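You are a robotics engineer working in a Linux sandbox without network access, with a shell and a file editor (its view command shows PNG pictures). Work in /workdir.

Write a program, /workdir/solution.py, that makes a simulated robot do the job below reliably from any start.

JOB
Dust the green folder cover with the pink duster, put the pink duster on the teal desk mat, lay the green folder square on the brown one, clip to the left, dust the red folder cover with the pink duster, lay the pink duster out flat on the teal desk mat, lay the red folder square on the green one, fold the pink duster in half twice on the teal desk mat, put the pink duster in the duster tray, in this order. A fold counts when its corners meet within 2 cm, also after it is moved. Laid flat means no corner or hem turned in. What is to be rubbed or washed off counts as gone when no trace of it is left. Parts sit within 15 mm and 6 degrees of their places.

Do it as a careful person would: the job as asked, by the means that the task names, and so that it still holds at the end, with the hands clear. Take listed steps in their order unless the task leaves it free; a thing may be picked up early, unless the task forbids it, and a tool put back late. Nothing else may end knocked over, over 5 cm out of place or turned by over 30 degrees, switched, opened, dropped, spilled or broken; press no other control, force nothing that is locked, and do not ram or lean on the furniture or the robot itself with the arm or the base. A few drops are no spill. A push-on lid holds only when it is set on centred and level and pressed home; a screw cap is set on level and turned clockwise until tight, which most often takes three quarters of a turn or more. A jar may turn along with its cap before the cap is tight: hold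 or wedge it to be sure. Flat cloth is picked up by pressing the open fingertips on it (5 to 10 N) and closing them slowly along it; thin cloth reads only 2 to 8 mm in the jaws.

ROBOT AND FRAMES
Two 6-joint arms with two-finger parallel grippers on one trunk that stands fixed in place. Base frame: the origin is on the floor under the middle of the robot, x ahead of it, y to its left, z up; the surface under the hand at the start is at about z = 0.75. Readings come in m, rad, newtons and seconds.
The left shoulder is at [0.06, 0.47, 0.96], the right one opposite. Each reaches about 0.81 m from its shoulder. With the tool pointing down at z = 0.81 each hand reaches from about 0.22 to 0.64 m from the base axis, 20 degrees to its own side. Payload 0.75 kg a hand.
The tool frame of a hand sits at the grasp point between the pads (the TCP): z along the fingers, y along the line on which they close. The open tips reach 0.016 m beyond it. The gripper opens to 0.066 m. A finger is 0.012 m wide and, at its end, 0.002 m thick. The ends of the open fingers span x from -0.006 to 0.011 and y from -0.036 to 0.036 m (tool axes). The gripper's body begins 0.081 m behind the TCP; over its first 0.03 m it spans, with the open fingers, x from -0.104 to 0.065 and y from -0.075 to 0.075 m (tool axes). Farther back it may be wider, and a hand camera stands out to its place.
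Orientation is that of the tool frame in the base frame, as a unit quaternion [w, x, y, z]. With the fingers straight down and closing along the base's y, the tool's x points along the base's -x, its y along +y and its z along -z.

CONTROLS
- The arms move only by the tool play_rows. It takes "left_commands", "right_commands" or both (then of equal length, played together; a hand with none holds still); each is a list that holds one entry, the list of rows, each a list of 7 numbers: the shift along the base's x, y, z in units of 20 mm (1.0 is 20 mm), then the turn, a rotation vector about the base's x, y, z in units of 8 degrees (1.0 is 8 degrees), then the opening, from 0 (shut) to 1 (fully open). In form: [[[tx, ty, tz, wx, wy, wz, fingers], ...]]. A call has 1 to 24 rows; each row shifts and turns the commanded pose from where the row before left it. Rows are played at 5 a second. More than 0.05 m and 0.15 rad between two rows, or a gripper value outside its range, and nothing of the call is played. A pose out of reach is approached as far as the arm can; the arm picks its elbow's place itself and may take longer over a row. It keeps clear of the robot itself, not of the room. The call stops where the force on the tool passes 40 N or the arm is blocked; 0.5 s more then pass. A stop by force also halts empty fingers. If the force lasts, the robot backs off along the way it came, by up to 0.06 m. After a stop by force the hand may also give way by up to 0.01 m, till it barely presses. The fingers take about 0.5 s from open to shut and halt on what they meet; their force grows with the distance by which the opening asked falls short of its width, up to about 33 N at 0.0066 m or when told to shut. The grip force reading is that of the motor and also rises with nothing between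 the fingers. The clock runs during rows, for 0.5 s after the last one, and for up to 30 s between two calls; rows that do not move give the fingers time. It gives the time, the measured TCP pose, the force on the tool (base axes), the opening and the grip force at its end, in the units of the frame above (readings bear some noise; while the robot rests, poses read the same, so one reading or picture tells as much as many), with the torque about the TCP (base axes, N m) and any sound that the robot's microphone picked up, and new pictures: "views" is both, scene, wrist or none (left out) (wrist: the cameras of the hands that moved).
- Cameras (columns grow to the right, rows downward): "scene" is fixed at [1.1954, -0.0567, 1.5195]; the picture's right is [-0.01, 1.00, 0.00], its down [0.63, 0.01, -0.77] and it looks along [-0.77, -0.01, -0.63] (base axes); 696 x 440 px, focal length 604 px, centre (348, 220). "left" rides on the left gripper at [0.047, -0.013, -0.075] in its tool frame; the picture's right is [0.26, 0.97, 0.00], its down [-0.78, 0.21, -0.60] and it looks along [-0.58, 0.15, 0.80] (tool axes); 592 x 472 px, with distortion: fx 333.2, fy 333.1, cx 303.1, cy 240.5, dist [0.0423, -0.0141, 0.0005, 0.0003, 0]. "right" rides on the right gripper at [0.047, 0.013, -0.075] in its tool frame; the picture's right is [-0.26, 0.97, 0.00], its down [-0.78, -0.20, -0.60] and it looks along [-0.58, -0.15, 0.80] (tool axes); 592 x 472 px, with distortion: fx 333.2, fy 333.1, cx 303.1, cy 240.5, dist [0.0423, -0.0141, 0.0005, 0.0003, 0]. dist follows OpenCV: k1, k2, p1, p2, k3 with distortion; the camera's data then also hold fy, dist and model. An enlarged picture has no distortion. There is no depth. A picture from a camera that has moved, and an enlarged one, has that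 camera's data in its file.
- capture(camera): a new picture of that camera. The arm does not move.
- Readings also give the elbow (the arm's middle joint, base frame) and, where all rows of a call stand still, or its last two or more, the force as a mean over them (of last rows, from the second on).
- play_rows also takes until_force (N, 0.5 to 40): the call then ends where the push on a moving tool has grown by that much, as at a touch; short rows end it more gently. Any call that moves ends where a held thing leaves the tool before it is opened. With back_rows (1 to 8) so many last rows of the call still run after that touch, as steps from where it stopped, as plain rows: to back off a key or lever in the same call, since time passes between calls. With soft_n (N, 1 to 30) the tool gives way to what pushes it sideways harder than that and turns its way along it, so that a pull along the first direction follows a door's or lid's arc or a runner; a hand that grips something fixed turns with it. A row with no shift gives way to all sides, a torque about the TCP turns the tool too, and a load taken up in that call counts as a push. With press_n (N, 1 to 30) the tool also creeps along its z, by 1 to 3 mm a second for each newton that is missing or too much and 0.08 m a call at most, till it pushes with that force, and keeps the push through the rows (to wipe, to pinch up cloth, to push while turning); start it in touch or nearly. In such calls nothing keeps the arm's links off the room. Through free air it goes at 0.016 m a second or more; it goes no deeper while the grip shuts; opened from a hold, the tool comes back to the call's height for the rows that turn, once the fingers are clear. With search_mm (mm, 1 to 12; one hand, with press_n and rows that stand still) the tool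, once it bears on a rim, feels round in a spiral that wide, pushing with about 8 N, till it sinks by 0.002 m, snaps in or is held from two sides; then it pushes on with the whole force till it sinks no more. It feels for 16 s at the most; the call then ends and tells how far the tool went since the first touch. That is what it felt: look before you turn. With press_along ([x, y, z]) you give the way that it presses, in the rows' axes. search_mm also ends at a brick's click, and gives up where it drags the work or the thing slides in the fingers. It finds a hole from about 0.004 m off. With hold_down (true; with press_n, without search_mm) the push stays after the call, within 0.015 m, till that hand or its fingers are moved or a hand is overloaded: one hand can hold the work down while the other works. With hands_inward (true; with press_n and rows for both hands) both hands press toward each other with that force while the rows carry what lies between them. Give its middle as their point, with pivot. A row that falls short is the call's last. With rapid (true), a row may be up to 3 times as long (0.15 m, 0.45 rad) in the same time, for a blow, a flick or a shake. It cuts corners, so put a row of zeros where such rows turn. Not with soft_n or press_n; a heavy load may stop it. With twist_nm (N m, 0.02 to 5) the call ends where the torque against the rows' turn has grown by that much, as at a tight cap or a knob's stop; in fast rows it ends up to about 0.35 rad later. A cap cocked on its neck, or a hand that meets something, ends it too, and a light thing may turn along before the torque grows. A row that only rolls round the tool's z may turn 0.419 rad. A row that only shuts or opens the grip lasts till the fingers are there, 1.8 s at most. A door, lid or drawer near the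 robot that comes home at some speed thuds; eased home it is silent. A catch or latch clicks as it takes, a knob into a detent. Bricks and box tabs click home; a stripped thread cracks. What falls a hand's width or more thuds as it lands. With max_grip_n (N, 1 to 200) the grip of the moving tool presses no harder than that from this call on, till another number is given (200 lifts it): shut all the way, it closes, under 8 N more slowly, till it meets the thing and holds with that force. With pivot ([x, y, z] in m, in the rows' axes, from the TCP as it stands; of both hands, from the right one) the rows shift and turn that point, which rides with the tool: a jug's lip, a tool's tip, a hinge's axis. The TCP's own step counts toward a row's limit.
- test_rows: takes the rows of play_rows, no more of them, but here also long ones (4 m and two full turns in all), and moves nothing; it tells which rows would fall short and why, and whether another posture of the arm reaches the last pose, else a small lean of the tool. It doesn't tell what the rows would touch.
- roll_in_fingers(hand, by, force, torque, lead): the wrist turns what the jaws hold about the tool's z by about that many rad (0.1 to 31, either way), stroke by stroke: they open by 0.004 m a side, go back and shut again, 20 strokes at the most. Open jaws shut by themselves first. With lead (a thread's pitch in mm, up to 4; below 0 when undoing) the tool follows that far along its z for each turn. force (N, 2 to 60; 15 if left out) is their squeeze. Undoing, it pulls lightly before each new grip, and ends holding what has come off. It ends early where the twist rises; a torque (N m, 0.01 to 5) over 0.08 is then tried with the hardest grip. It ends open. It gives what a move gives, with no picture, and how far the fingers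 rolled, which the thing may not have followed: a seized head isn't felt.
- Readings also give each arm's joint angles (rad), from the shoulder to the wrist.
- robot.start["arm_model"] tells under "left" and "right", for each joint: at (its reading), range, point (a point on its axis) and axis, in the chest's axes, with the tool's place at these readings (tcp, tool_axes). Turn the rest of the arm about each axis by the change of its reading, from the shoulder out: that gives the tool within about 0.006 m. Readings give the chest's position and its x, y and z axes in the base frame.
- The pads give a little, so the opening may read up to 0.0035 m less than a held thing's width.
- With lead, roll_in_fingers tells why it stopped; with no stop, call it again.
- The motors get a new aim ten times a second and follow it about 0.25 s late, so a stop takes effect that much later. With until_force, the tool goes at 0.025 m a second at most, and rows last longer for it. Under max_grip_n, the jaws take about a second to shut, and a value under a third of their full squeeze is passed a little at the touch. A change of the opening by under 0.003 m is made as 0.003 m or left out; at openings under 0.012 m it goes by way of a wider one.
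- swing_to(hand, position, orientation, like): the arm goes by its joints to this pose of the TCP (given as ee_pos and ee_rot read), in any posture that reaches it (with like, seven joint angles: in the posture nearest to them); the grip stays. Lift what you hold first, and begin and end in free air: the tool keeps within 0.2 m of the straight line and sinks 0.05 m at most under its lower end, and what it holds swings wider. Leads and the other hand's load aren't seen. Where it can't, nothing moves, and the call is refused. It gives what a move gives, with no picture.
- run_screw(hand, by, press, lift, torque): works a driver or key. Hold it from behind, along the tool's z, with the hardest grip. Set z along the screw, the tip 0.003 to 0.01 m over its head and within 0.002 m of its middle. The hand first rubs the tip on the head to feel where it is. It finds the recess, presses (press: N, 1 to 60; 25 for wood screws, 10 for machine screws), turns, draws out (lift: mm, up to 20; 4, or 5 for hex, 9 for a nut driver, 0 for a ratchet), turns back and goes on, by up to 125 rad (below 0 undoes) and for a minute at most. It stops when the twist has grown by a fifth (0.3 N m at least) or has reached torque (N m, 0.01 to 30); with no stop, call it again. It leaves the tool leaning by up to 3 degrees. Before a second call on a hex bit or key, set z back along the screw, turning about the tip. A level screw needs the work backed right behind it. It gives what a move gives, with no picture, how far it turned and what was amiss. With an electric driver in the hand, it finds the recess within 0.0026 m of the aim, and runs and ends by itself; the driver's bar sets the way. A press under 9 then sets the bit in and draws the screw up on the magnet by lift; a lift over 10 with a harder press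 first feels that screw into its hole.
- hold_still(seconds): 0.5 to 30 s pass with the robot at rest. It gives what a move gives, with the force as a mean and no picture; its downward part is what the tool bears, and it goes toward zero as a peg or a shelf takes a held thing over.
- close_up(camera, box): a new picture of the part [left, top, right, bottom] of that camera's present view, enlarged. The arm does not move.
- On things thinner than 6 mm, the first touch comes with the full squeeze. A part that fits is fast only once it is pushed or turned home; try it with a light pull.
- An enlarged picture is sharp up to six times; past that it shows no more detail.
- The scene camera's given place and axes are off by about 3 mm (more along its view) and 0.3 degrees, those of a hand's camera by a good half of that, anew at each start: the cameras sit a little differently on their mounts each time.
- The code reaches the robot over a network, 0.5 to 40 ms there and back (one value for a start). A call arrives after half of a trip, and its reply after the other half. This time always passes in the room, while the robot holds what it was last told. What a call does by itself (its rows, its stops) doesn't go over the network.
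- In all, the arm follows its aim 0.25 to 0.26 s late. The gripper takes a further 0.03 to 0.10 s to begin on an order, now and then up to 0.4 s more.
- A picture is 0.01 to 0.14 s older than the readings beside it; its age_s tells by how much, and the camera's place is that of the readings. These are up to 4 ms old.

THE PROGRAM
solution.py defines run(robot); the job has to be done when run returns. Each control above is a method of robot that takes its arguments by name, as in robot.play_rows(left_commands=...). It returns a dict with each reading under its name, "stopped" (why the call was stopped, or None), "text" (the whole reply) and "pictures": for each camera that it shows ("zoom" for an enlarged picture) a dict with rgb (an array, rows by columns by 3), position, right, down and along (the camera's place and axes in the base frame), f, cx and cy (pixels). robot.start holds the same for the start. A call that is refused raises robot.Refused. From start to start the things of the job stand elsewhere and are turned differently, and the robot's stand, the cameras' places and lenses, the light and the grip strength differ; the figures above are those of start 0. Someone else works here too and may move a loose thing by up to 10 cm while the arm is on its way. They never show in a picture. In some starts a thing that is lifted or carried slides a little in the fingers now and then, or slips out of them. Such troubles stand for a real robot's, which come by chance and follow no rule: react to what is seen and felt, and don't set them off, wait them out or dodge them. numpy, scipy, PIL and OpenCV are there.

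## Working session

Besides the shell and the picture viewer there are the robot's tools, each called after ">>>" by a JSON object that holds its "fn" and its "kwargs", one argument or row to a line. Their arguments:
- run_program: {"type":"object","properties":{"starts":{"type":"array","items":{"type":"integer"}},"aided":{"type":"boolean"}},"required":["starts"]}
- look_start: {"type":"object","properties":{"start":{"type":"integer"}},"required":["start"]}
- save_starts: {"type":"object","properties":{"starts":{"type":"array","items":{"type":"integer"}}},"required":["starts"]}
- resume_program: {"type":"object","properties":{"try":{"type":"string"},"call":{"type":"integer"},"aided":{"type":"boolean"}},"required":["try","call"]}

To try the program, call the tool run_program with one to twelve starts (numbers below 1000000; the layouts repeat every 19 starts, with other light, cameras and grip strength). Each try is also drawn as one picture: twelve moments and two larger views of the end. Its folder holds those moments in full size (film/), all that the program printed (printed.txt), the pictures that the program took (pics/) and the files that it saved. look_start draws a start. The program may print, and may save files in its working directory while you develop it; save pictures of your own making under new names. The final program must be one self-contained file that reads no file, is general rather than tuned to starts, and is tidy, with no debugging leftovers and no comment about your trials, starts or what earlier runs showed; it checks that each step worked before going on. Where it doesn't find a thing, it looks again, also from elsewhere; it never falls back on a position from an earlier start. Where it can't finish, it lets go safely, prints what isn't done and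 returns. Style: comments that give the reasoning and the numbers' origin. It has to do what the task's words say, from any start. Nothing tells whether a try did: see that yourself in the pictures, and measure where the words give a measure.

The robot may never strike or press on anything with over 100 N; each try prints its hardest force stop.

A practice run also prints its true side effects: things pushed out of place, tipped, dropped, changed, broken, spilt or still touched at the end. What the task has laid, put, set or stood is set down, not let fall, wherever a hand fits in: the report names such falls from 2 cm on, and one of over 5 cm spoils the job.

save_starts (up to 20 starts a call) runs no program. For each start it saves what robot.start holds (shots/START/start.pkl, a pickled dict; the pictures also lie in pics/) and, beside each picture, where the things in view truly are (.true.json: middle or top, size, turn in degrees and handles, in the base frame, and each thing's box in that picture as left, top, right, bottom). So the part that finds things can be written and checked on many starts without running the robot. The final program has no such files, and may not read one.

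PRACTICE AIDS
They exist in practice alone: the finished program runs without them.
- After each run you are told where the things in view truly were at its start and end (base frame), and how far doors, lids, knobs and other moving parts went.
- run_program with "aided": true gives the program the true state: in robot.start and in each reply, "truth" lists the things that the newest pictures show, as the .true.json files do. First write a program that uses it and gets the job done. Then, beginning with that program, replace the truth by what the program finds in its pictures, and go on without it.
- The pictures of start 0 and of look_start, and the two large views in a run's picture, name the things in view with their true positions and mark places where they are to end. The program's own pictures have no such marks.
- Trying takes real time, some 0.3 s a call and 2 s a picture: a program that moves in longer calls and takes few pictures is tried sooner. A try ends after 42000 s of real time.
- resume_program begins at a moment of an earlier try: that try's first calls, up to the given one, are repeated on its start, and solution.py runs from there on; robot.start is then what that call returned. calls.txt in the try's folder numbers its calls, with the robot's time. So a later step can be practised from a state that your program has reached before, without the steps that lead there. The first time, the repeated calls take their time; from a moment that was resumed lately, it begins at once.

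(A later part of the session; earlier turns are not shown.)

```bash
cd /workdir; sed -n 1,380p dev/m_job.py
```

```text
# ----------------------------------------------------------------------------- the desk

DUSTER_LENGTH, DUSTER_WIDTH = 0.270, 0.297      # along and across its stripes
SHAPES = {"teal": (MAT_SIZE, MAT_OUTLINE, 0.004), "pale": (TRAY_SIZE, TRAY_OUTLINE, 0.035)}
NAMES = {"teal": "desk mat", "pale": "tray"}
# The cover, which ends 22 mm short of the spine, as 10 by 6 patches of about 35 mm.
PATCHES = np.array([(u, v) for u in np.linspace(-0.164, 0.164, 10) for v in np.linspace(-0.093, 0.0775, 6)])


def level(v):
    return unit(v * vec(1, 1, 0))


def azimuth(v):
    return np.degrees(np.arctan2(v[1], v[0]))


def at_height(point, z):
    return vec(point[0], point[1], z)


def park(*hands):
    """Take empty hands up and back over the robot's stand, where they hide nothing from the scene camera."""
    paths = [hand.path() for hand in hands]
    for path in paths:
        path.to(at_height(path.tip, max(path.tip[2], 0.90)))
        path.to(vec(np.clip(path.tip[0] - 0.08, 0.24, 0.40), (path.tip[1] + path.hand.park[1]) / 2, 1.0))
        path.to(path.hand.park, path.hand.park_rot, JAW)
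    play(*paths)


def locate(view, colour, height, near=None, tilt_doubt=1e-4):
    """Pose of a rigid thing in one picture and the share of its outline that is seen.
    It is sought at the place given, or else all over the desk."""
    size, shape, thickness = SHAPES.get(colour, (FOLDER_SIZE, FOLDER_OUTLINE, FOLDER_THICKNESS))
    image = without_fingers(likeness(view, colour), view.hand)
    if near is None:
        pose, _ = search_pose(view, image, height, size, shape, thickness)
    else:
        pose, _ = fit_pose(view, image, Pose(*near.middle[:2], height, near.yaw), shape, thickness)
    if colour != "teal":
        image, thickness = lit_face(view, image, pose, size), 0.0
    pose, share = refine_pose(view, image, pose, shape, thickness, tilt_doubt)
    # Beyond the arms' reach there are other things of like colours.
    return pose, share * (pose.middle[0] < 0.70)


class Desk:
    """Finds the things of the job, with the scene camera and from the hands."""

    def __init__(self, robot, left, right):
        self.robot, self.left, self.right = robot, left, right
        self.gain, self.whole, self.mat = 1.0, View(robot.start["pictures"]["scene"]), None

    def look(self):
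        return View(self.robot.capture(camera="scene")["pictures"]["scene"], self.gain)

    def look_at(self, pose, half=0.22):
        box = self.whole.box([pose.at(u, v) for u in (-half, half) for v in (-half, half)])
        return View(self.robot.close_up(camera="scene", box=box)["pictures"]["zoom"], self.gain)

    def from_scene(self, colour, height, near):
        pose, share = (near, 0.0) if near is None else locate(self.look_at(near), colour, height, near)
        if share < 0.75:
            found, _ = locate(self.look(), colour, height)
            pose, share = max((pose, share), locate(self.look_at(found), colour, height, found), key=lambda entry: entry[1])
        return pose, share

    def from_hand(self, colour, height, near):
        """From this far behind and above, a folder lies clear of the fingers in the hand's picture. The hand's
        turn is some degrees off there, which the mat's outline in the same picture puts right."""
        hand, side = (self.left, 1) if near.middle[1] > 0.05 else (self.right, -1)
        play(hand.path().to(vec(max(near.middle[0] - 0.22, 0.16), near.middle[1] - side * 0.09, 1.13), pointing(0, 5), JAW), views="wrist")
        view, tcp = hand.view(), hand.tcp
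        park(hand)
        if self.mat and colour != "teal":
            rotation, shift, support = fit_camera(view, without_fingers(likeness(view, "teal"), hand.side), self.mat, tcp, (0.004, 0.06))
            view = view.corrected(rotation, tcp, shift) if support >= 20 else view
        return max((locate(view, colour, height, guess, 0.006) for guess in (near, None)), key=lambda entry: entry[1])

    def find(self, colour, height, near=None):
        """The pose of the thing of that colour whose top is at that height. Where the scene camera does not
        show it well, a free hand looks: first where the thing is expected, then all along the desk."""
        looks = [(self.from_scene, near, 0.6)]
        if not (self.left.holding or self.right.holding):
            places = [near] * (near is not None) + [Pose(0.47, y, height, 0) for y in (0.25, -0.12, -0.5)]
            looks += [(self.from_hand, place, 0.5) for place in places]
        for look, place, enough in looks + [(self.from_scene, near, 0.45)]:
            pose, share = look(colour, height, place)
            note_find(self, look.__name__, colour, pose, share) #D
            if share > enough:
                return pose
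        raise Failed(f"the {NAMES.get(colour, colour + ' folder')} was not found")

    def find_mat(self):
        first = self.mat is None
        self.mat = self.find("teal", MAT_TOP, self.mat)
        if first:
            self.gain = colour_gain(self.look_at(self.mat), self.mat)

    def has_moved(self, colour, pose):
        """Whether a thing, which a hand may now partly hide, has left the pose."""
        now, share = locate(self.look_at(pose), colour, pose.middle[2], pose)
        note("# moved?", colour, mm(now.middle - pose.middle), round(share, 2)) #D
        return share < 0.2 or np.linalg.norm(now.middle - pose.middle) > 0.008

    def greyness(self, cover):
        """For each patch of a cover, its weakest colour channel over its strongest. Dust adds 0.1 to 0.2."""
        view = self.look_at(cover)
        keep("cover", view, dict(cover=cover.__dict__)) #D
        spots = Plan(Pose(0, 0, 0, 0), -0.010, 0.0101, -0.010, 0.0101, 0.002).points.reshape(-1, 3)
        points = cover.middle + (np.c_[PATCHES, np.zeros(len(PATCHES))][:, None] + spots) @ cover.axes.T
        colours = np.array([np.median(view.sample(view.rgb[..., channel], points), axis=1) for channel in range(3)])
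        return np.nan_to_num(colours.min(0) / colours.max(0))

    def duster_outline(self):
        """Corners of the duster's silhouette: near left, near right, far right, far left.
        Also the share of the area between them that the cloth fills."""
        mat = self.mat
        view = self.look_at(mat, 0.30)
        image, plan = likeness(view, "pale"), Plan(mat.moved(0, 0, z=CLOTH_TOP - MAT_TOP), -0.3, 0.3, -0.32, 0.32, 0.002)
        labels, count = ndimage.label(ndimage.binary_opening(view.sample(image, plan.points) > 0.5, iterations=2))
        on_mat = (np.abs(plan.local[..., :2]) < vec(*MAT_SIZE) / 2).all(-1)
        weight = np.bincount(labels.ravel(), (np.nan_to_num(view.sample(likeness(view, "pink"), plan.points)) + on_mat).ravel())
        if not count or weight[1:].max() < 800:
            raise Failed("the duster is not on the mat")
        points = plan.points[labels == 1 + weight[1:].argmax()]
        angle = np.radians((cv2.minAreaRect(np.float32(points[:, :2]))[2] + 45) % 90 - 45)
        ahead, left = turn(Z, angle).T[:2]
        corners = []
        for u, v in ((-1, 1), (-1, -1), (1, -1), (1, 1)):
            rough = points[(points @ (u * ahead + v * left)).argmax()]
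            fine = find_corner(view, image, rough, u * ahead, v * left, reach=0.015)
            corners.append(rough if fine is None else fine)
        corners = np.array(corners)
        return corners, len(points) * plan.cell**2 / (cv2.contourArea(np.float32(corners[:, :2])) + 1e-6)

    def corner(self, guess, first, second, thickness, reach=0.03, on_mat=False):
        """With on_mat only edges against the mat count, so that a hand in the way is not taken for one."""
        view = self.look_at(Pose(*guess, 0), 0.10)
        image = likeness(view, "pale")
        if on_mat:
            known = ndimage.binary_closing(image + likeness(view, "teal") > 0.4, iterations=2)
            image = np.where(known, image, np.nan)
        return find_corner(view, image, guess, first, second, thickness, reach)


def shortfall(corners):
    """By how much the shortest side or diagonal falls short of that of the duster lying flat."""
    diagonal = np.hypot(DUSTER_LENGTH, DUSTER_WIDTH)
    flat = {(0, 1): DUSTER_WIDTH, (2, 3): DUSTER_WIDTH, (1, 2): DUSTER_LENGTH, (0, 3): DUSTER_LENGTH, (0, 2): diagonal, (1, 3): diagonal}
    return max(length - np.linalg.norm(corners[a] - corners[b]) for (a, b), length in flat.items())


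# ----------------------------------------------------------------------------- the duster

INSET = 0.020                   # the corners are held this far in from the side hems
SPAN = DUSTER_WIDTH - 2 * INSET
BITE = 0.023                    # how much of a single hem goes into the jaws
GRIP_FORCE = 28
PRE = -0.014
D2, E2, LEAN2, FOLLOW2, TURN2, PRESS2 = 0.036, 0.065, 16, 1.8, 22, 7
D4, E4, LEAN4, FOLLOW4, PRESS4, DRAG_Z = 0.042, 0.065, 16, 1.4, 6, 0.83
AIM2 = 0.0, 0.0
WIPE = 0.005


class Bite:
    """A pinch at an edge of the duster: one finger stands on the mat outside the edge, the other on the
    cloth. Closing turns the edge up between the jaws, which then hold it by its faces."""

    def __init__(self, hand, edge, inward, yaw, depth, gap, lean):
        self.hand, self.inward, self.opening = hand, inward, depth + gap
        half_rise = self.opening / 2 * np.sin(np.radians(lean))
        self.tip = at_height(edge + inward * (depth - self.opening / 2), MAT_TOP + half_rise + 0.001)
        rot = pointing(yaw, lean, azimuth(inward))
        # Any further lean that the reach needs is about the closing line, so that both tips stay down.
        self.rot = hand.within_reach(self.tip + 0.02 * Z, rot, rot[:, 1], 0.013)
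        if self.rot[2, 2] > -0.68:
            self.rot = hand.within_reach(self.tip, hand.within_reach(self.tip, rot, margin=-0.01), rot[:, 1], 0.01)


def hover(bites):
    play(*[b.hand.path().to(b.tip + vec(-0.02, 0, 0.19), b.rot, JAW).to(b.tip + 0.11 * Z, b.rot, step=0.025) for b in bites], views="wrist")


def pinch(bites, press, follow=0.0):
    """Carry out the bites and lift a little. follow is how far the hand is sent inward as it closes, in half
    openings: a little over 1, as the arm gives, keeps the inner finger still, so that it drags no layer along."""
    play(*[b.hand.path().to(b.tip + 0.05 * Z, b.rot, b.opening, step=0.025) for b in bites])
    log("low", bites, wrist=True) #D
    steer(*[(b.hand, b.tip + 0.022 * Z, b.rot) for b in bites])
    steer(*[(b.hand, b.tip + 0.003 * Z, b.rot) for b in bites], step=0.008)
    log("down", bites) #D
    paths = [b.hand.path().to(rows=4).by(b.inward * follow * b.opening / 2, grip=0, rows=4).to(rows=3) for b in bites]
    play(*paths, press_n=press, press_along=[0, 0, -1], max_grip_n=GRIP_FORCE)
    log("shut", bites) #D
    for bite in bites:
        # The push has left the aim about 8 mm under the tips, wherever it was before.
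        bite.hand.aim = at_height(bite.hand.aim, bite.hand.tip[2] - 0.008)
    play(*[b.hand.path().to(b.hand.tip + 0.045 * Z + 0.012 * b.inward, step=0.015) for b in bites], views="wrist")
    log("lifted", bites) #D


def let_go(hands, outward, opening):
    """Open so that the inner finger stays put and the turned-up edge falls flat, then rise."""
    for hand in hands:
        hand.holding = False
    play(*[hand.path().by(outward * opening / 2, grip=opening, rows=4).by(0.09 * Z, step=0.025) for hand in hands])


def put_back(bites):
    steer(*[(b.hand, at_height(b.hand.tip - 0.012 * b.inward, b.tip[2] + 0.010), b.rot) for b in bites])
    let_go([b.hand for b in bites], -bites[0].inward, bites[0].opening)
    park(*[b.hand for b in bites])


class Duster:
    """Everything that is done with the duster."""

    def __init__(self, desk):
        self.desk = desk
        self.left, self.right = self.hands = desk.left, desk.right
        self.held = {}          # for each hand on the hem, its orientation with the hem along y

    def calibrate(self, hand):
        """Correct the hand's readings by where its camera sees the mat's outline."""
        view = hand.view()
        doubt = (0.002, 0.015) if hand.calibrated else (0.004, 0.06)
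        image = without_fingers(likeness(view, "teal"), hand.side)
        rotation, shift, support = fit_camera(view, image, self.desk.mat, hand.tcp, doubt)
        note("# cal", hand.side, support, mm(shift), np.degrees(Rotation.from_matrix(rotation).as_rotvec()).round(1)) #D
        if support >= 25:
            hand.correct(rotation, shift)
            if not hand.calibrated:
                hand.calibrated, hand.gain = True, colour_gain(hand.view(), self.desk.mat)

    def corner_bites(self, corners, depth):
        left = level(corners[0] - corners[1])
        ahead = np.cross(left, Z)
        return [Bite(hand, corner - side * INSET * left, ahead, azimuth(ahead) - side * 90, depth, 0.009, 9)
                for hand, corner, side in zip(self.hands, corners, (1, -1))]

    def corners_from_hands(self, guesses, reach):
        """The left and right near corners of the cloth on the mat, each as the hand over it sees it."""
        left = level(guesses[0] - guesses[1])
        views = [hand.view() for hand in self.hands]
        return [find_corner(view, likeness(view, "pale"), guess, -np.cross(left, Z), side * left, reach=reach)
                for view, guess, side in zip(views, guesses, (1, -1))]

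    def take_near_corners(self):
        """Take the spread duster by its two near corners, one in each hand."""
        for attempt in range(6):
            self.desk.find_mat()
            corners, _ = self.desk.duster_outline()
            note_corners("scene", corners, range(4)) #D
            hover(self.corner_bites(corners, BITE))
            if self.desk.has_moved("teal", self.desk.mat):
                park(*self.hands)
                continue
            for hand in self.hands:
                self.calibrate(hand)
            seen = self.corners_from_hands(corners, 0.02)
            note_corners("wrist", seen, (0, 1)) #D
            if attempt < 2 and any(corner is None for corner in seen):
                park(*self.hands)
                continue
            bites = self.corner_bites([old if new is None else new for old, new in zip(corners, seen)], BITE + 0.002 * (attempt % 3))
            pinch(bites, 6 + attempt / 2)
            if all(hand.width > EMPTY for hand in self.hands):
                for bite in bites:
                    bite.hand.holding = True
                    self.held[bite.hand] = turn(Z, -np.radians(azimuth(bite.inward))) @ bite.rot
                return
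            put_back(bites)
        raise Failed("the duster's corners could not be picked up")

    def hem_ends(self, hem):
        """The hands' places for the held hem to lie taut across that pose."""
        return [(hand, hem.at(0, side * (SPAN / 2 + 0.002), 0.003), hem.axes @ self.held[hand])
                for hand, side in zip(self.hands, (1, -1))]

    def lay_flat(self):
        """The free hem lands first; the hands come back and down on an arc that keeps the cloth taut and
        drags it by 2 cm, so that no hem stays turned under."""
        for attempt in range(4):
            if not self.left.holding:
                self.take_near_corners()
            mat = self.desk.mat
            ends, ahead, length = self.hem_ends(Pose(*mat.at(-0.145 + BITE, 0), mat.yaw)), mat.ahead, DUSTER_LENGTH - BITE
            travel(ends, [ahead * (length + 0.032) + Z * (length + 0.05)], 0.04)
            arc = [(1.0, 1.0), (0.46, 0.69), (0.18, 0.37), (0.04, 0.145)]
            travel(ends, [ahead * (length + 0.032) + Z * (length + 0.025)] + [ahead * (out * length + 0.012) + Z * up * length for out, up in arc])
            steer(*[(hand, tip + 0.008 * Z, rot) for hand, tip, rot in ends])
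            let_go(self.hands, -ahead, BITE + 0.009)
            park(*self.hands)
            corners, filled = self.desk.duster_outline()
            note_corners(f"laid short={shortfall(corners) * 1000:.0f} filled={filled:.2f}", corners, range(4)) #D
            # The least that can turn in, a corner's tip, shortens a diagonal by 19 mm.
            if shortfall(corners) < 0.014 and filled > 0.95:
                return
        raise Failed("the duster does not lie flat")

    # -- dusting

    # The fingertip keeps to this part of a cover, where the folder is supported and cannot tip.
    # The cloth under it cleans about 4 cm to each side, given some 7 cm of rubbing.
    WIPE_LOW, WIPE_HIGH = vec(-0.154, -0.081), vec(0.154, 0.077)

    def whole_cover(self):
        """Strokes over all of a cover: lanes, then round the rim, with a scrub at each corner."""
        (near, right), (far, left) = self.WIPE_LOW, self.WIPE_HIGH
        lanes = [[(near, v), (far, v)][::(-1) ** (i + 1)] for i, v in enumerate(np.linspace(left, right, 7))]
        rim = [vec(near, right), vec(far, right), vec(far, left), vec(near, left), vec(near, right)]
        return lanes + [self.scrub(corner) for corner in rim]

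    def scrub(self, spot):
        """Twice round a small square that holds the spot."""
        middle = np.clip(spot, self.WIPE_LOW + 0.02, self.WIPE_HIGH - 0.02)
        out = 0.02 * np.sign(middle)
        return [middle + out * signs for signs in [(1, 1), (-1, 1), (1, -1)] * 2 + [(1, 1)]]

    def hold_aside(self):
        """Hang the duster over the robot's stand, where it hides nothing from the scene camera."""
        travel([(hand, hand.aim, hand.aim_rot) for hand in self.hands], [0.10 * Z], 0.03)
        travel(self.hem_ends(Pose(0.38, 0, 1.12, 0)), [0 * Z, vec(-0.20, 0, 0.04)], 0.04)

    def rub_along(self, tips, step=MAX_SHIFT):
        """The left hand goes through these places. The right one keeps its corner, so that the duster
        can be spread again, and trails behind it, leaning away, with the hem a little slack."""
        paths = [hand.path() for hand in self.hands]
        for tip in tips:
            trailing = tip + 0.212 * level(SHOULDER[RIGHT] - tip) + 0.07 * Z
            trailing[0] = max(trailing[0], 0.24)
            in_step((paths[0], tip, pointing(-90)), (paths[1], trailing, pointing(90, 35, 60)), step=step)
        play(*paths)

    def wipe(self, cover, strokes):
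        """Rub with about 5 N; much more, and the folder may be dragged along. The arm gives 1 mm for each newton,
        so the hand aims that far below the height at which it is found to bear, at the near and the far end.
        The joints' friction holds it up while it goes outward and down while it comes back."""
        self.rub_along([cover.at(0.05, 0.03, -0.002)], 0.012)
        bearing = np.full(2, np.clip(cover.local(self.left.tip)[2], 0.003, 0.013))
        here = vec(0.05, 0.03)
        for stroke in strokes:
            tips = []
            for there in stroke:
                way = cover.at(*there) - cover.at(*here)
                outward = level(cover.at(*here) - SHOULDER[LEFT]) @ way / (np.linalg.norm(way) + 1e-9)
                tips += [cover.at(u, v, np.interp(u, (-0.15, 0.15), bearing) - WIPE - 0.003 * outward) for u, v in (here, there)]
                here = there
            self.rub_along(tips)
            end = int(here[0] > 0)
            bearing[end] = np.clip((bearing[end] + cover.local(self.left.tip)[2]) / 2, 0.003, 0.013)

    def dust(self, colour, height):
        """Wipe the cover, then go back to each patch that stands out or still gave off dust, until none does."""
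        cover = self.desk.find(colour, height)
        if not self.left.holding:
            self.take_near_corners()
        self.hold_aside()
        cover = self.desk.find(colour, height, cover)
        grey, rubbed = self.desk.greyness(cover), np.zeros(len(PATCHES), int)
        strokes, wary = self.whole_cover(), True
        for attempt in range(7):
            self.rub_along([cover.at(-0.10, 0.03, 0.26), cover.at(-0.10, 0.03, 0.20), cover.at(0, 0.03, 0.06), cover.at(0.03, 0.03, 0.025)], 0.04)
            skipped = wary and self.desk.has_moved(colour, cover)
            if not skipped:
                self.wipe(cover, strokes)
            self.hold_aside()
            was, cover = cover, self.desk.find(colour, height, cover)
            log("wiped", at=cover) #D
            shifted = np.linalg.norm(cover.middle - was.middle) > 0.008
            wary = shifted or not skipped
            if skipped:
                continue
            before, grey = grey, self.desk.greyness(cover)
            # The sheen on a clean cover changes evenly across it.
```

```bash
cd /workdir; sed -n 380,700p dev/m_job.py; cat dev/x3.py dev/lib.py dev/fake.py
```

```text
            # The sheen on a clean cover changes evenly across it.
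            basis = np.c_[np.ones(len(PATCHES)), PATCHES]
            sheen = optimize.least_squares(lambda k: basis @ k - grey, [np.median(grey), 0, 0], loss="cauchy", f_scale=0.01).x
            stands_out, gave_off = grey - basis @ sheen > 0.022, before - grey > 0.022
            note_dust(before, grey, grey - basis @ sheen) #D
            if rubbed.min() == 0:
                # After a pass over the whole cover all of it must have changed, and most be as clean as the rest.
                if (gave_off.mean() < 0.8 or stands_out.mean() > 0.2 or shifted) and attempt < 2:
                    continue
                rubbed, left_over = rubbed + 1, stands_out
            else:
                # What stands out after two scrubs that took nothing off is a shadow or a stain.
                left_over = gave_off & (rubbed > 1) | stands_out & (rubbed < 3)
            if not left_over.any():
                return
            rubbed += left_over
            strokes = [self.scrub(spot) for spot in PATCHES[left_over] for _ in range(2)]
        raise Failed(f"dust is left on the {colour} cover")

    # -- folding

    def first_fold(self):
        """Hang the duster from its near hem, lay its free half down going outward, and come back over it.
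        Returns the near corners of the strip."""
        self.take_near_corners()
        # The right hand takes the strip's left end next. The farther left the mat lies,
        # the more that end is shifted and turned toward it.
        mat, length = self.desk.mat, DUSTER_LENGTH - BITE
        far = ramp(mat.middle[1], -0.19, -0.11)
        hem = Pose(*mat.at(-0.118 + 0.022 * far, np.clip(-0.16 - mat.middle[1], -0.03, 0.03) - 0.012 * far), mat.yaw + np.radians(18) * far)
        ends = self.hem_ends(hem)

        def go(way, step=0.025, **options):
            travel(ends, [hem.ahead * out + Z * up for out, up in way], step, **options)

        travel([(hand, hand.aim, hand.aim_rot) for hand in self.hands], [0.10 * Z], 0.035)
        go([(0.02, length + 0.07), (-0.04, length + 0.06)], 0.035)
        go([(-0.04, length + 0.025), (0, length), (0.54 * length, 0.72 * length), (0.78 * length, 0.44 * length), (0.82 * length, 0.32 * length)])
        go([(0.55 * length, 0.4 * length), (BITE + 0.04, 0.075), (BITE + 0.008, 0.045)], views="wrist")
        guesses = [hem.at(-0.023, side * DUSTER_WIDTH / 2, CLOTH_TOP - MAT_TOP) for side in (1, -1)]
        corners = self.corners_from_hands(guesses, 0.035)
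        note_corners("bottom", corners, (3, 2)) #D
        note_corners("guess", guesses, (3, 2), False) #D
        if any(corner is None for corner in corners) or abs(np.linalg.norm(corners[0] - corners[1]) - DUSTER_WIDTH) > 0.02:
            raise Failed("the duster's lower half does not lie flat")
        # The top layer comes to lie inside the second fold, which pushes its left end out by 19 mm
        # (pi times the cloth's thickness); so it is laid a little to the right.
        across = level(corners[0] - corners[1])
        middle = (corners[0] + corners[1]) / 2 + np.cross(across, Z) * (BITE - 0.011) + across * PRE
        goals = [(hand, at_height(middle + side * across * SPAN / 2, MAT_TOP + 0.013), rot) for (hand, _, rot), side in zip(ends, (1, -1))]
        steer(*[(hand, tip + 0.012 * Z, rot) for hand, tip, rot in goals])
        steer(*goals, step=0.008)
        log("placed", [Goal(*g[:2]) for g in goals]) #D
        let_go(self.hands, -hem.ahead, BITE + 0.009)
        log("fold1", wrist=self.hands) #D
        park(*self.hands)
        return corners

    def second_fold(self, corners):
        """Take the strip's left end, both layers, and lay it on the right end.
        Returns the place of the four corners and the direction from them to the new fold."""
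        hand = self.right
        for attempt in range(4):
            across = level(corners[0] - corners[1])
            ahead = np.cross(across, Z)
            seen = [self.desk.corner(at_height(corner, z), -ahead, side * across, z - MAT_TOP)
                    for corner, side, z in zip(corners, (1, -1), (0.762, 0.766))]
            note_corners("strip top", seen, (0, 1)) #D
            note_corners("strip bottom", seen, (3, 2), False) #D
            if any(corner is None for corner in seen):
                raise Failed("the folded duster is not where it was laid")
            corners = seen
            bite = Bite(hand, corners[0] + ahead * E2, -across, azimuth(ahead), D2, 0.006, LEAN2)
            hover([bite])
            pinch([bite], PRESS2, FOLLOW2)
            # Two layers read 4 to 6.5 mm in the jaws, the top one alone 3.4 mm at most, and a doubled edge 9 mm.
            if 0.0036 < hand.width < 0.0075 + 0.006 * (attempt > 1):
                break
            put_back([bite])
        else:
            raise Failed("the folded duster's end could not be picked up")
        hand.holding = True
        # The strip is dragged left, which straightens it and brings the fold within easy reach of the left hand.
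        drag = max(min(-0.175, self.desk.mat.middle[1]) - corners[1][1], 0.03)
        halfway, rot = (turn(ahead, np.radians(LEAN2 + lean)) @ bite.rot for lean in (10, TURN2))
        lifted = bite.tip + across * (drag - 0.043) + 0.13 * Z
        play(hand.path().to(lifted, halfway, step=0.025))
        expected = corners[1] + across * drag + ahead * ((hand.tip - lifted) @ ahead) / 2
        corner = self.desk.corner(expected, -ahead, -across, 0.011, 0.025, on_mat=True)
        note_corners("dragged top", [corner, expected], (1, 1)) #D
        note_corners("dragged bottom", [corner, expected], (2, 2), False) #D
        # Dragged lengthwise, the strip keeps to its line; where the hand hides the corner, that will do.
        if corner is None or abs((corner - expected) @ ahead) > 0.012:
            corner = expected
        end = at_height(corner + ahead * (E2 + AIM2[0]) + across * (D2 - 0.010 + AIM2[1]), MAT_TOP + 0.024)
        travel([(hand, end, rot)], [across * 0.11 + 0.11 * Z, across * 0.045 + 0.076 * Z, across * 0.022 + 0.036 * Z])
        log("over", wrist=True) #D
        steer((hand, end + 0.012 * Z, rot))
        steer((hand, end, rot), step=0.008)
        log("placed", [Goal(hand, end)], wrist=True) #D
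        let_go([hand], -across, D2 + 0.012)
        inspect(self, hand, corner, across) #D
        park(hand)
        log("fold2") #D
        return corner, across

    def fold_twice(self):
        self.packet = self.second_fold(self.first_fold())

    def into_tray(self, near):
        """Take the packet by its fold and draw it over the tray's wall. It stays nearly flat all the way;
        hung up, its layers would fan out."""
        corner, across = self.packet
        hand, ahead = self.left, np.cross(across, Z)
        tray = self.desk.find("pale", TRAY_TOP, near)
        fold = at_height(corner + ahead * E4 + across * 0.150, 0.768)
        for attempt in range(4):
            hover([Bite(hand, fold, -across, azimuth(ahead), D4, 0.008, LEAN4)])
            view = hand.view()
            offset, clarity = find_hem(view, likeness(view, "pale"), fold, across, 0.03, 0.0)
            note("# spine", round(offset * 1000), round(clarity, 2)) #D
            if clarity < 0.35:
                raise Failed("the folded duster is not where it was laid")
            fold = fold + offset * across
            bite = Bite(hand, fold, -across, azimuth(ahead), D4, 0.008, LEAN4)
            pinch([bite], PRESS4, FOLLOW4)
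            if hand.width > 0.006:
                break
            put_back([bite])
        else:
            raise Failed("the folded duster could not be picked up")
        hand.holding = True
        # The packet goes as straight as the tray's length allows.
        station = np.clip(tray.local(fold)[0], -0.04, 0.04)
        rot = turn(Z, tray.yaw - np.radians(azimuth(ahead))) @ bite.rot
        path = hand.path().to(at_height(hand.tip + 0.02 * across, DRAG_Z + 0.01), step=0.02)
        play(path.to(at_height(tray.at(station, -0.12), DRAG_Z), rot, step=0.025))
        log("wall", at=tray, cloth=True) #D
        play(hand.path().to(at_height(tray.at(station, -0.02), DRAG_Z - 0.005), step=0.015).to(at_height(tray.at(station, 0.035), 0.80), step=0.012))
        steer((hand, at_height(tray.at(station, 0.052), TABLE_TOP + 0.026), rot), step=0.008)
        log("in", at=tray, cloth=True) #D
        let_go([hand], tray.left, 0.030)
        park(hand)
        log("end", at=tray, cloth=True) #D


# ----------------------------------------------------------------------------- the folders

SLOPE, CARRY_SLOPE, SKEW, FOLDER_BITE = np.radians(35), np.radians(20), np.radians(8), 0.033
OVERHANG = 0.052        # a folder is set down this far to the right, which leaves the lower finger 2 cm of room


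def tab_grip(folder, share, station=-0.017):
    """Tip, orientation and snug opening of the right hand on a folder's tab. At share 0 the folder lies flat
    and the hand slopes, so that its body clears the desk. Toward share 1 the folder is raised about its
    spine and the hand flattens until the jaws lie along it. The hand is skewed a little for reach."""
    raised, slope = share * CARRY_SLOPE, SLOPE + share * (CARRY_SLOPE - SLOPE)
    spine = folder.at(station, FOLDER_SIZE[1] / 2, -FOLDER_THICKNESS)
    edge = spine + turn(folder.ahead, -raised) @ (Z * FOLDER_THICKNESS / 2 - folder.left * (FOLDER_SIZE[1] + TAB))
    wedge, sloped = FOLDER_BITE * np.tan(slope - raised), turn(folder.ahead, -slope)
    tip = edge + sloped @ (FOLDER_BITE * (folder.left + np.tan(SKEW) * folder.ahead) + Z * wedge / 2)
    return tip, sloped @ folder.axes @ turn(Z, -SKEW) @ pointing(0, 90, 90), FOLDER_THICKNESS + wedge


def to_right(folder, distance):
    return Pose(*folder.at(0, -distance), folder.yaw)


def push(hand, point, direction, distance, rot, opening):
    """Push a folder by that point of its top edge with the fingertips. They first feel how high its top is,
    so that they keep to the upper half of its edge and off what lies beneath."""
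    top = point + direction * 0.07
    play(hand.path().to(top + 0.11 * Z, rot, opening).to(top + 0.035 * Z, rot, step=0.025))
    steer((hand, top + 0.012 * Z, rot))
    steer((hand, top - 0.006 * Z, rot), step=0.008)
    point = point + Z * (np.clip(hand.tip[2] - top[2], -0.007, 0.007) - 0.006)
    start = point - direction * 0.030
    play(hand.path().to(top + 0.04 * Z, step=0.025).to(start + 0.04 * Z, step=0.025))
    steer((hand, start + 0.014 * Z, rot))
    steer((hand, start + 0.003 * Z + 0.008 * direction, rot), step=0.008)
    # The finger's side is 7 mm from its middle.
    for pushed in [-0.004, *np.linspace(0, distance, 2 + int(distance / 0.02))[1:]]:
        steer((hand, point + direction * (pushed - 0.007), rot), step=0.010)
    play(hand.path().by(-direction * 0.03 + 0.01 * Z, step=0.015).by(0.11 * Z))


class Folders:
    """Takes the folders off the tray and lays them on the stack."""

    def __init__(self, desk):
        self.desk, self.left, self.right = desk, desk.left, desk.right
        self.stack_top = self.tray = self.taken_from = None

    def slide_out(self, colour, folder, distance, hold_tray):
        """Push the folder by its spine until a finger fits under its tab. The tray is light and may go along
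        with a folder that lies right on it, so the right hand's lower fingertip stands against its wall."""
        tip, rot, snug = tab_grip(folder, 0, -0.05)
        pusher = pointing(np.degrees(folder.yaw) - 90)
        paths = [self.left.path().to(folder.at(-0.05, 0.15, 0.20), pusher, JAW)]
        up = rot[:, 1] * np.sign(rot[2, 1])
        block = folder.at(-0.05, -FOLDER_SIZE[1] / 2 - TAB - 0.005, -FOLDER_THICKNESS - 0.023) + up * JAW / 2
        if hold_tray:
            paths.append(self.right.path().to(block - 0.05 * folder.left + 0.10 * Z, rot, JAW).to(block - 0.03 * folder.left + 0.025 * Z, rot, step=0.025))
        play(*paths)
        if self.desk.has_moved(colour, folder):
            raise Failed(f"the {colour} folder was moved")
        if hold_tray:
            steer((self.right, block - 0.012 * folder.left + 0.006 * Z, rot))
            steer((self.right, block, rot), step=0.008)
        push(self.left, folder.at(0, FOLDER_SIZE[1] / 2), -folder.left, distance, pusher, JAW)
        log("slid", at=folder) #D
        if hold_tray:
            play(self.right.path().by(-0.07 * folder.left + 0.02 * Z, step=0.015))
        park(self.left, self.right)

    def pick(self, colour, folder):
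        hand = self.right
        tip, rot, snug = tab_grip(folder, 0)
        back = -rot[:, 2]
        play(hand.path().to(tip + 0.10 * back + 0.07 * Z, rot, snug + 0.022).to(tip + 0.10 * back, rot, step=0.025))
        if self.desk.has_moved(colour, folder):
            raise Failed(f"the {colour} folder was moved")
        steer((hand, tip + 0.06 * back, rot), step=0.015)
        steer((hand, tip + 0.02 * back, rot), step=0.012)
        steer((hand, tip, rot), step=0.010)
        log("tab", at=folder) #D
        path, lag = hand.path().to(grip=snug, rows=2), np.clip(hand.aim - hand.tip, -0.012, 0.012)
        for share in np.linspace(0, 1, 8)[1:]:
            tip, rot, snug = tab_grip(folder, share)
            path.to(tip + lag + 0.010 * Z, rot, snug - 0.004, step=0.015)
        self.taken_from = folder
        play(path.to(grip=0).to(rows=3), max_grip_n=200)
        log("raised", at=folder) #D
        if not 0.009 < hand.width < 0.020:
            raise Failed(f"the {colour} folder is not in the jaws")
        hand.holding = True
        play(hand.path().by(0.055 * Z - 0.015 * folder.left, step=0.02))

    def put(self, place):
        """Set the spine down first, then lower the tab, which ends overhanging, with the lower finger free."""
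        hand = self.right
        tip, rot, snug = tab_grip(place, 1)
        play(hand.path().to(at_height(tip, max(hand.aim[2], tip[2] + 0.08)), rot, step=0.03))
        log("carried", at=place) #D
        steer((hand, tip + 0.04 * Z, rot), step=0.015)
        path, lag = hand.path(), np.clip(hand.aim - hand.tip, -0.012, 0.012)
        play(path.to(tip + lag + 0.002 * Z, rot, step=0.008))
        hand.holding, self.taken_from = False, None
        path = hand.path()
        for share in np.linspace(1, 0, 8)[1:]:
            tip, rot, snug = tab_grip(place, share)
            path.to(tip + lag, rot, snug + 0.006, step=0.012)
        play(path)
        if hand.tip[2] > tip[2] + 0.016:
            # The lower finger has landed on the stack: lift it off and come down farther out.
            play(hand.path().to(hand.tip + 0.02 * Z, step=0.015).by(-0.03 * place.left, step=0.012))
            tip = tip - 0.025 * place.left
        steer((hand, tip + 0.004 * rot[:, 1] * np.sign(rot[2, 1]), rot))
        log("lowered", at=place) #D
        play(hand.path().to(grip=snug + 0.020, rows=2).by(-0.05 * place.left, step=0.012).by(0.10 * Z - 0.01 * place.left))
        park(hand)

    def square(self, colour, place):
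        """Push the folder by its edges until it lies on its place."""
        folder = self.desk.find(colour, place.middle[2], to_right(place, OVERHANG))
        extra = {}      # for each way of pushing, by how much it has fallen short
        for attempt in range(9):
            log("square", at=place) #D
            ahead, left, _ = folder.local(place.middle)
            twist = place.yaw - folder.yaw
            if np.hypot(ahead, left) > 0.13:
                raise Failed(f"the {colour} folder is not on the stack")
            # Well inside the 15 mm and 6 degrees allowed, which leaves room for the camera's error.
            slack = 1.0 if attempt < 4 else 1.6
            if np.hypot(ahead, left) < 0.006 * slack and abs(twist) < np.radians(2.4) * slack:
                return folder
            if abs(ahead) > abs(left) + 0.12 * abs(twist):
                way, direction = ("ahead", np.sign(ahead)), np.sign(ahead) * folder.ahead
                point, distance = folder.middle - direction * FOLDER_SIZE[0] / 2, abs(ahead)
                rot, opening = pointing(np.degrees(folder.yaw)), JAW
            else:
                # A push off the middle turns the folder; 0.027 m2 is its gyration about the pushed edge.
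                # The step at the tab's end is avoided.
                station = np.clip(0.027 * twist / (left or 1e-6), -0.14, 0.14)
                station = max(station, 0.016) if station > -0.004 else min(station, -0.024)
                distance = left + station * twist
                way, direction = ("left", np.sign(distance)), np.sign(distance) * folder.left
                tab = TAB if station < 0 < distance else 0.0
                point, distance = folder.at(station, 0) - direction * (FOLDER_SIZE[1] / 2 + tab), abs(distance)
                rot, opening = pointing(np.degrees(folder.yaw) + 90), 0.0
            push(self.right, point, direction, max(distance + extra.get(way, 0), 0.001), rot, opening)
            park(self.right)
            pushed, folder = folder.local(point), self.desk.find(colour, place.middle[2], folder.moved(*(direction * distance)[:2]))
            extra[way] = extra.get(way, 0) + np.clip(distance - (folder.at(*pushed) - point) @ direction, -0.005, 0.005)
        raise Failed(f"the {colour} folder does not lie square")

    def stack(self, colour, height, onto, onto_height):
        """Lay the folder on the top of the stack. Called again, it goes on from where the folder then is."""
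        if self.stack_top is None:
            self.stack_top = self.desk.find(onto, onto_height, self.desk.mat.moved(0, -0.335))
        folder = self.desk.find(colour, height)
        if np.linalg.norm((folder.middle - self.stack_top.middle)[:2]) > 0.15:
            if self.tray is None:
                self.tray = to_right(folder, -0.012)
            # At first the green folder overhangs the red one by 28 mm and the red one lies flush with the tray.
            # Far folders are slid farther, until the right hand reaches the tab.
            for distance in np.arange(0.038 if colour == "red" else 0.027, 0.064, 0.004):
                tip, rot, _ = tab_grip(to_right(folder, distance), 0)
                if spare_reach(tip - (TIP + HAND) * rot[:, 2] - SHOULDER[RIGHT]) > 0.004:
                    break
            self.slide_out(colour, folder, distance, colour == "red")
            self.stack_top = self.desk.find(onto, onto_height, self.stack_top)
            self.pick(colour, self.desk.find(colour, height, to_right(folder, distance)))
            self.put(to_right(self.stack_top.moved(0, 0, z=FOLDER_THICKNESS), OVERHANG))
            log_under(self, onto) #D
        self.stack_top = self.square(colour, self.stack_top.moved(0, 0, z=FOLDER_THICKNESS))


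def run(robot):
    desk=Desk(robot,Hand(robot,LEFT),Hand(robot,RIGHT)); j=G['job']=Duster(desk); f=Folders(desk); k=layout(robot)
    globals().update({0:{},1:dict(LEAN2=20,PAT=True),2:dict(D2=.032,LEAN2=18),3:dict(FOLLOW2=1.3,PAT=True),4:dict(LEAN2=20,D2=.032,WIPE=.003),5:dict(FOLLOW2=2.2,PAT=True),
      6:dict(LEAN2=13,PRESS2=11,PAT=True),9:dict(LEAN2=20,FOLLOW2=1.3),10:dict(PAT=True),11:dict(D2=.040,LEAN2=14,WIPE=.003),13:{},15:dict(PRESS2=4,PAT=True)}.get(k,{}))
    park(*j.hands); desk.find_mat()
    step(j.dust,'green',.813); step(j.lay_flat)
    if step(f.stack,'green',.813,'brown',.778):
        step(j.dust,'red',.799); step(j.lay_flat)
        step(f.stack,'red',.799,'green',.792)
    step(j.fold_twice) and step(j.into_tray,f.tray)
import pickle,json,glob,sys
for part in ('m_kin','m_move','m_see'): exec(open(f'/workdir/dev/{part}.py').read())
np.set_printoptions(precision=1,suppress=True,linewidth=200)
def loadpic(f):
    p=json.load(open(f[:-4]+'.json')); p['rgb']=cv2.imread(f)[...,::-1].copy(); return p
def start_truth(s):
    seen={}
    for c in ['scene','left','right']:
        for t in json.load(open(f'/workdir/shots/{s}/pics/000_{c}.true.json'))['things']:
            if 'centre' in t: seen[t['name']]=t
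    return seen
def tpose(t): return Pose(*t['centre'][:2],t['foot_top_z'][1],np.radians(t['yaw']+90))
def err(p,t): return np.r_[(p.middle-t.middle)[:2]*1000,np.degrees(p.yaw-t.yaw)]
def draw(im,view,pose,shape,col=(255,255,0)):
    for u,v in view.pixels(pose.middle+shape[0]@pose.axes.T): cv2.circle(im,(int(round(u)),int(round(v))),1,col,-1)
def sheet(ims,cols,f='/workdir/tmp/a.png',k=1):
    ims=[cv2.resize(np.ascontiguousarray(i).astype('u1'),None,fx=k,fy=k,interpolation=cv2.INTER_AREA) for i in ims]
    h=max(i.shape[0] for i in ims); w=max(i.shape[1] for i in ims); W=np.zeros((h*((len(ims)+cols-1)//cols),w*cols,3),'u1')
    for n,i in enumerate(ims): W[n//cols*h:n//cols*h+i.shape[0],n%cols*w:n%cols*w+i.shape[1]]=i if i.ndim==3 else i[...,None]
    cv2.imwrite(f,W[...,::-1])
def loadv(f):
    d=pickle.load(open(f[:-4]+'.pkl','rb')); v=View.__new__(View); v.__dict__.update(d['view']); v.rgb=np.float32(cv2.imread(f)[...,::-1]); return v,d
def jobsrc():
    src=open('/workdir/dev/m_job.py').read(); exec('\n'.join(l for l in src.split('\n') if not l.endswith('#D')),globals())
# dry run of solution.py against a kinematic stand-in, only to catch coding errors and reach problems
import sys,pickle,json,os,glob,numpy as np
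from scipy.spatial.transform import Rotation as Ro
sys.path.insert(0,'/workdir'); os.makedirs('/tmp/fake',exist_ok=True); os.chdir('/tmp/fake')
for f in glob.glob('*'): os.remove(f)
class Fake:
    class Refused(Exception): pass
    def __init__(s,n):
        s.start=pickle.load(open(f'/workdir/shots/{n}/start.pkl','rb')); s.start['truth']=sum([json.load(open(f'/workdir/shots/{n}/pics/000_{c}.true.json'))['things'] for c in('scene','left','right')],[])
        s.start['truth']+=[dict(name='duster tray',centre=list(np.array([t for t in s.start['truth'] if t['name']=='green folder' and 'centre' in t][0]['centre'])+[0,.012,0]),yaw=-90,tilt=0)]
        s.r=dict(s.start); s.r.update(stopped=None,text='')
    def play_rows(s,left_commands=None,right_commands=None,**o):
        for h,c in(('left',left_commands),('right',right_commands)):
            if not c: continue
            assert 1<=len(c[0])<=24
            for row in c[0]:
                row=np.array(row); assert np.isfinite(row).all() and np.linalg.norm(row[:3])<=2.5 and np.linalg.norm(row[3:6])*np.radians(8)<=.15
                s.r[h+'_ee_pos']=list(s.r[h+'_ee_pos']+row[:3]*.02); q=np.array(s.r[h+'_ee_rot'])
                s.r[h+'_ee_rot']=list((Ro.from_rotvec(row[3:6]*np.radians(8))*Ro.from_quat(q[[1,2,3,0]])).as_quat()[[3,0,1,2]]); s.r[h+'_gripper_width']=max(row[6]*.066,.010)
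                check(s,h)
        s.r['time_s']+=.5+.2*len((left_commands or right_commands)[0]); return dict(s.r)
    def capture(s,**k): return dict(s.r)
    def hold_still(s,**k): return dict(s.r)
    def close_up(s,**k): return dict(s.r,pictures={'zoom':s.start['pictures'][k['camera']]})
import solution
def check(s,h):
    q=s.r[h+'_ee_rot']; Rm=Ro.from_quat([q[1],q[2],q[3],q[0]]).as_matrix(); p=np.array(s.r[h+'_ee_pos']); j=solution.inverse(h,p,Rm)
    d=np.linalg.norm(p-solution.HAND*Rm[:,2]-solution.SHOULDER[h]); bad=[i for i in range(6) if not solution.JOINT_LOW[i]+.03<j[i]<solution.JOINT_HIGH[i]-.03]
    if d>.597 or bad or abs(j[4])<.3:
        f=sys._getframe(); names=[]
        while f: names.append(f.f_code.co_name); f=f.f_back
        k=(h[0],([n for n in names if (hasattr(solution.Duster,n) or hasattr(solution.Folders,n) or n in('push','park','inspect')) and n!='rub_along']+['?'])[0],'far' if d>.597 else str(bad)); s.bad.setdefault(k,(np.round(p,2).tolist(),np.round(j,1).tolist()))
for n in sys.argv[1:]:
    f=Fake(int(n)); f.bad={}; solution.run(f); print(n,'t',round(f.r['time_s'])); [print('   ',k,v) for k,v in f.bad.items()]
```

```bash
cd /workdir; ls runs | grep 016; for s in 1913 1902; do echo == $s; grep -n "###\|## wiped\|## find\|moved?\|Error\|Failed\|Blocked" runs/016_start$s/trace.txt | cut -c1-170 | head -50; done
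```

```text
016_start1900
016_start1901
016_start1902
016_start1903
016_start1904
016_start1905
016_start1906
016_start1909
016_start1910
016_start1911
016_start1913
016_start1915
== 1913
3:## find from_scene teal [553 -85 754] 1.7 1.0
4:### dust ('green' 0.813)
5:## find from_scene green [494 264 813] -0.0 0.98
6:## find from_scene teal [553 -85 754] 1.7 1.0
11:# moved? teal [0 0 0] 1.0
40:## find from_scene green [494 264 813] -0.0 0.99
43:# moved? green [0 0 0] 0.67
76:## find from_scene green [495 264 813] 0.0 0.99
77:## wiped green[499 256 806]0/0 red f[500 284 792]-1/0
83:# moved? green [0 0 0] 0.67
126:## find from_scene green [495 264 813] 0.3 0.98
127:## wiped green[500 256 806]0/0 red f[500 284 792]-1/0
133:# moved? green [0 0 0] 0.68
176:## find from_scene green [496 264 813] 0.6 0.98
177:## wiped green[500 256 806]0/0 red f[500 284 792]-1/0
181:### lay_flat 
194:### stack ('green' 0.813 'brown' 0.778)
195:## find from_scene brown [530 -423 778] 0.9 0.79
196:## find from_scene green [496 264 813] 0.6 0.99
198:# moved? green [0 0 0] 0.98
213:## find from_scene brown [530 -423 778] 0.9 0.8
214:## find from_scene green [500 226 813] 0.9 0.98
216:# moved? green [0 0 0] 0.93
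234:## find from_scene green [544 -484 792] -2.9 0.68
249:## find from_scene green [543 -447 792] -0.1 0.75
262:## find from_scene green [544 -432 792] 0.9 0.77
274:## find from_scene green [525 -428 792] -0.9 0.81
286:## find from_scene green [525 -426 792] -0.6 0.81
288:### dust ('red' 0.799)
289:## find from_scene red [496 292 799] -0.6 0.97
290:## find from_scene teal [553 -85 754] 1.7 1.0
295:# moved? teal [0 0 0] 1.0
323:## find from_scene red [496 292 799] -0.6 0.97
326:# moved? red [0 0 0] 0.62
375:## find from_scene red [511 297 799] 9.3 0.01
376:## find from_scene red [511 297 799] 9.3 0.01
385:    raise Failed(f"the {NAMES.get(colour colour + ' folder')} was not found")
386:<run_path>.Failed: the red folder was not found
392:### lay_flat 
393:## find from_scene teal [557 -94 754] 1.0 0.99
405:    raise Failed("the duster is not on the mat")
406:<run_path>.Failed: the duster is not on the mat
412:### stack ('red' 0.799 'green' 0.792)
423:    note('## find',how,colour,mm(pose.middle),round(np.degrees(pose.yaw),1),round(share,2))
425:AttributeError: 'NoneType' object has no attribute 'middle'
431:### fold_twice 
432:## find from_scene teal [557 -94 754] 1.0 1.0
447:    raise Failed("the duster is not on the mat")
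448:<run_path>.Failed: the duster is not on the mat
== 1902
3:## find from_scene teal [476 -84 754] -0.2 1.0
4:### dust ('green' 0.813)
5:## find from_scene green [461 275 813] 1.1 0.97
6:## find from_scene teal [476 -84 754] -0.2 1.0
11:# moved? teal [0 0 0] 1.0
40:## find from_scene green [461 275 813] 1.2 0.97
43:# moved? green [1 0 0] 0.57
76:## find from_scene green [462 275 813] 1.3 0.97
77:## wiped green[464 272 806]1/0 red f[463 300 792]0/0
83:# moved? green [0 0 0] 0.63
126:## find from_scene green [463 275 813] 1.6 0.97
127:## wiped green[465 272 806]2/0 red f[464 300 792]0/0
133:# moved? green [0 0 0] 0.62
176:## find from_scene green [463 275 813] 1.9 0.97
177:## wiped green[466 272 806]2/0 red f[464 300 792]1/0
181:### lay_flat 
194:### stack ('green' 0.813 'brown' 0.778)
195:## find from_scene brown [474 -422 778] 0.7 0.97
196:## find from_scene green [464 275 813] 1.9 0.97
198:# moved? green [0 0 0] 0.97
212:## find from_scene brown [474 -422 778] 0.7 0.97
213:## find from_scene green [468 245 813] 1.8 0.97
215:# moved? green [0 0 0] 0.97
233:## find from_scene green [466 -464 792] 3.3 0.96
247:## find from_scene green [468 -425 792] 0.8 0.96
259:## find from_scene green [468 -425 792] 0.8 0.95
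271:## find from_scene green [471 -424 792] 1.1 0.96
273:### dust ('red' 0.799)
274:## find from_scene red [462 303 799] 0.7 0.97
275:## find from_scene teal [476 -84 754] -0.2 1.0
280:# moved? teal [0 0 0] 1.0
308:## find from_scene red [462 303 799] 0.7 0.97
311:# moved? red [1 0 0] 0.59
338:    raise Blocked(stop)
339:<run_path>.Blocked: stopped in row 5 (left hand): the force on the tool passed its limit at 50 N (the readings are from after the stop); the commanded pose is now the
345:### lay_flat 
346:## find from_scene teal [476 -84 754] -0.2 1.0
365:    raise Blocked(stop)
366:<run_path>.Blocked: stopped in row 10 (right hand): the force on the tool passed its limit at 40 N (the readings are from after the stop) (hand on the other arm); the
374:### stack ('red' 0.799 'green' 0.792)
375:## find from_scene red [391 336 799] 28.8 0.66
378:# moved? red [0 0 0] 0.65
397:## find from_scene green [471 -424 792] 1.1 0.96
398:## find from_scene red [412 294 799] 25.2 0.7
400:# moved? red [0 0 0] 0.7
423:## find from_scene red [403 -461 806] 29.7 0.68
445:    raise Blocked(stop)
446:<run_path>.Blocked: stopped in row 3 (right hand): the force on the tool passed its limit at 49 N (the readings are from after the stop); the commanded pose is now th
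452:### fold_twice 
453:## find from_scene teal [475 -98 754] 1.6 0.99
```

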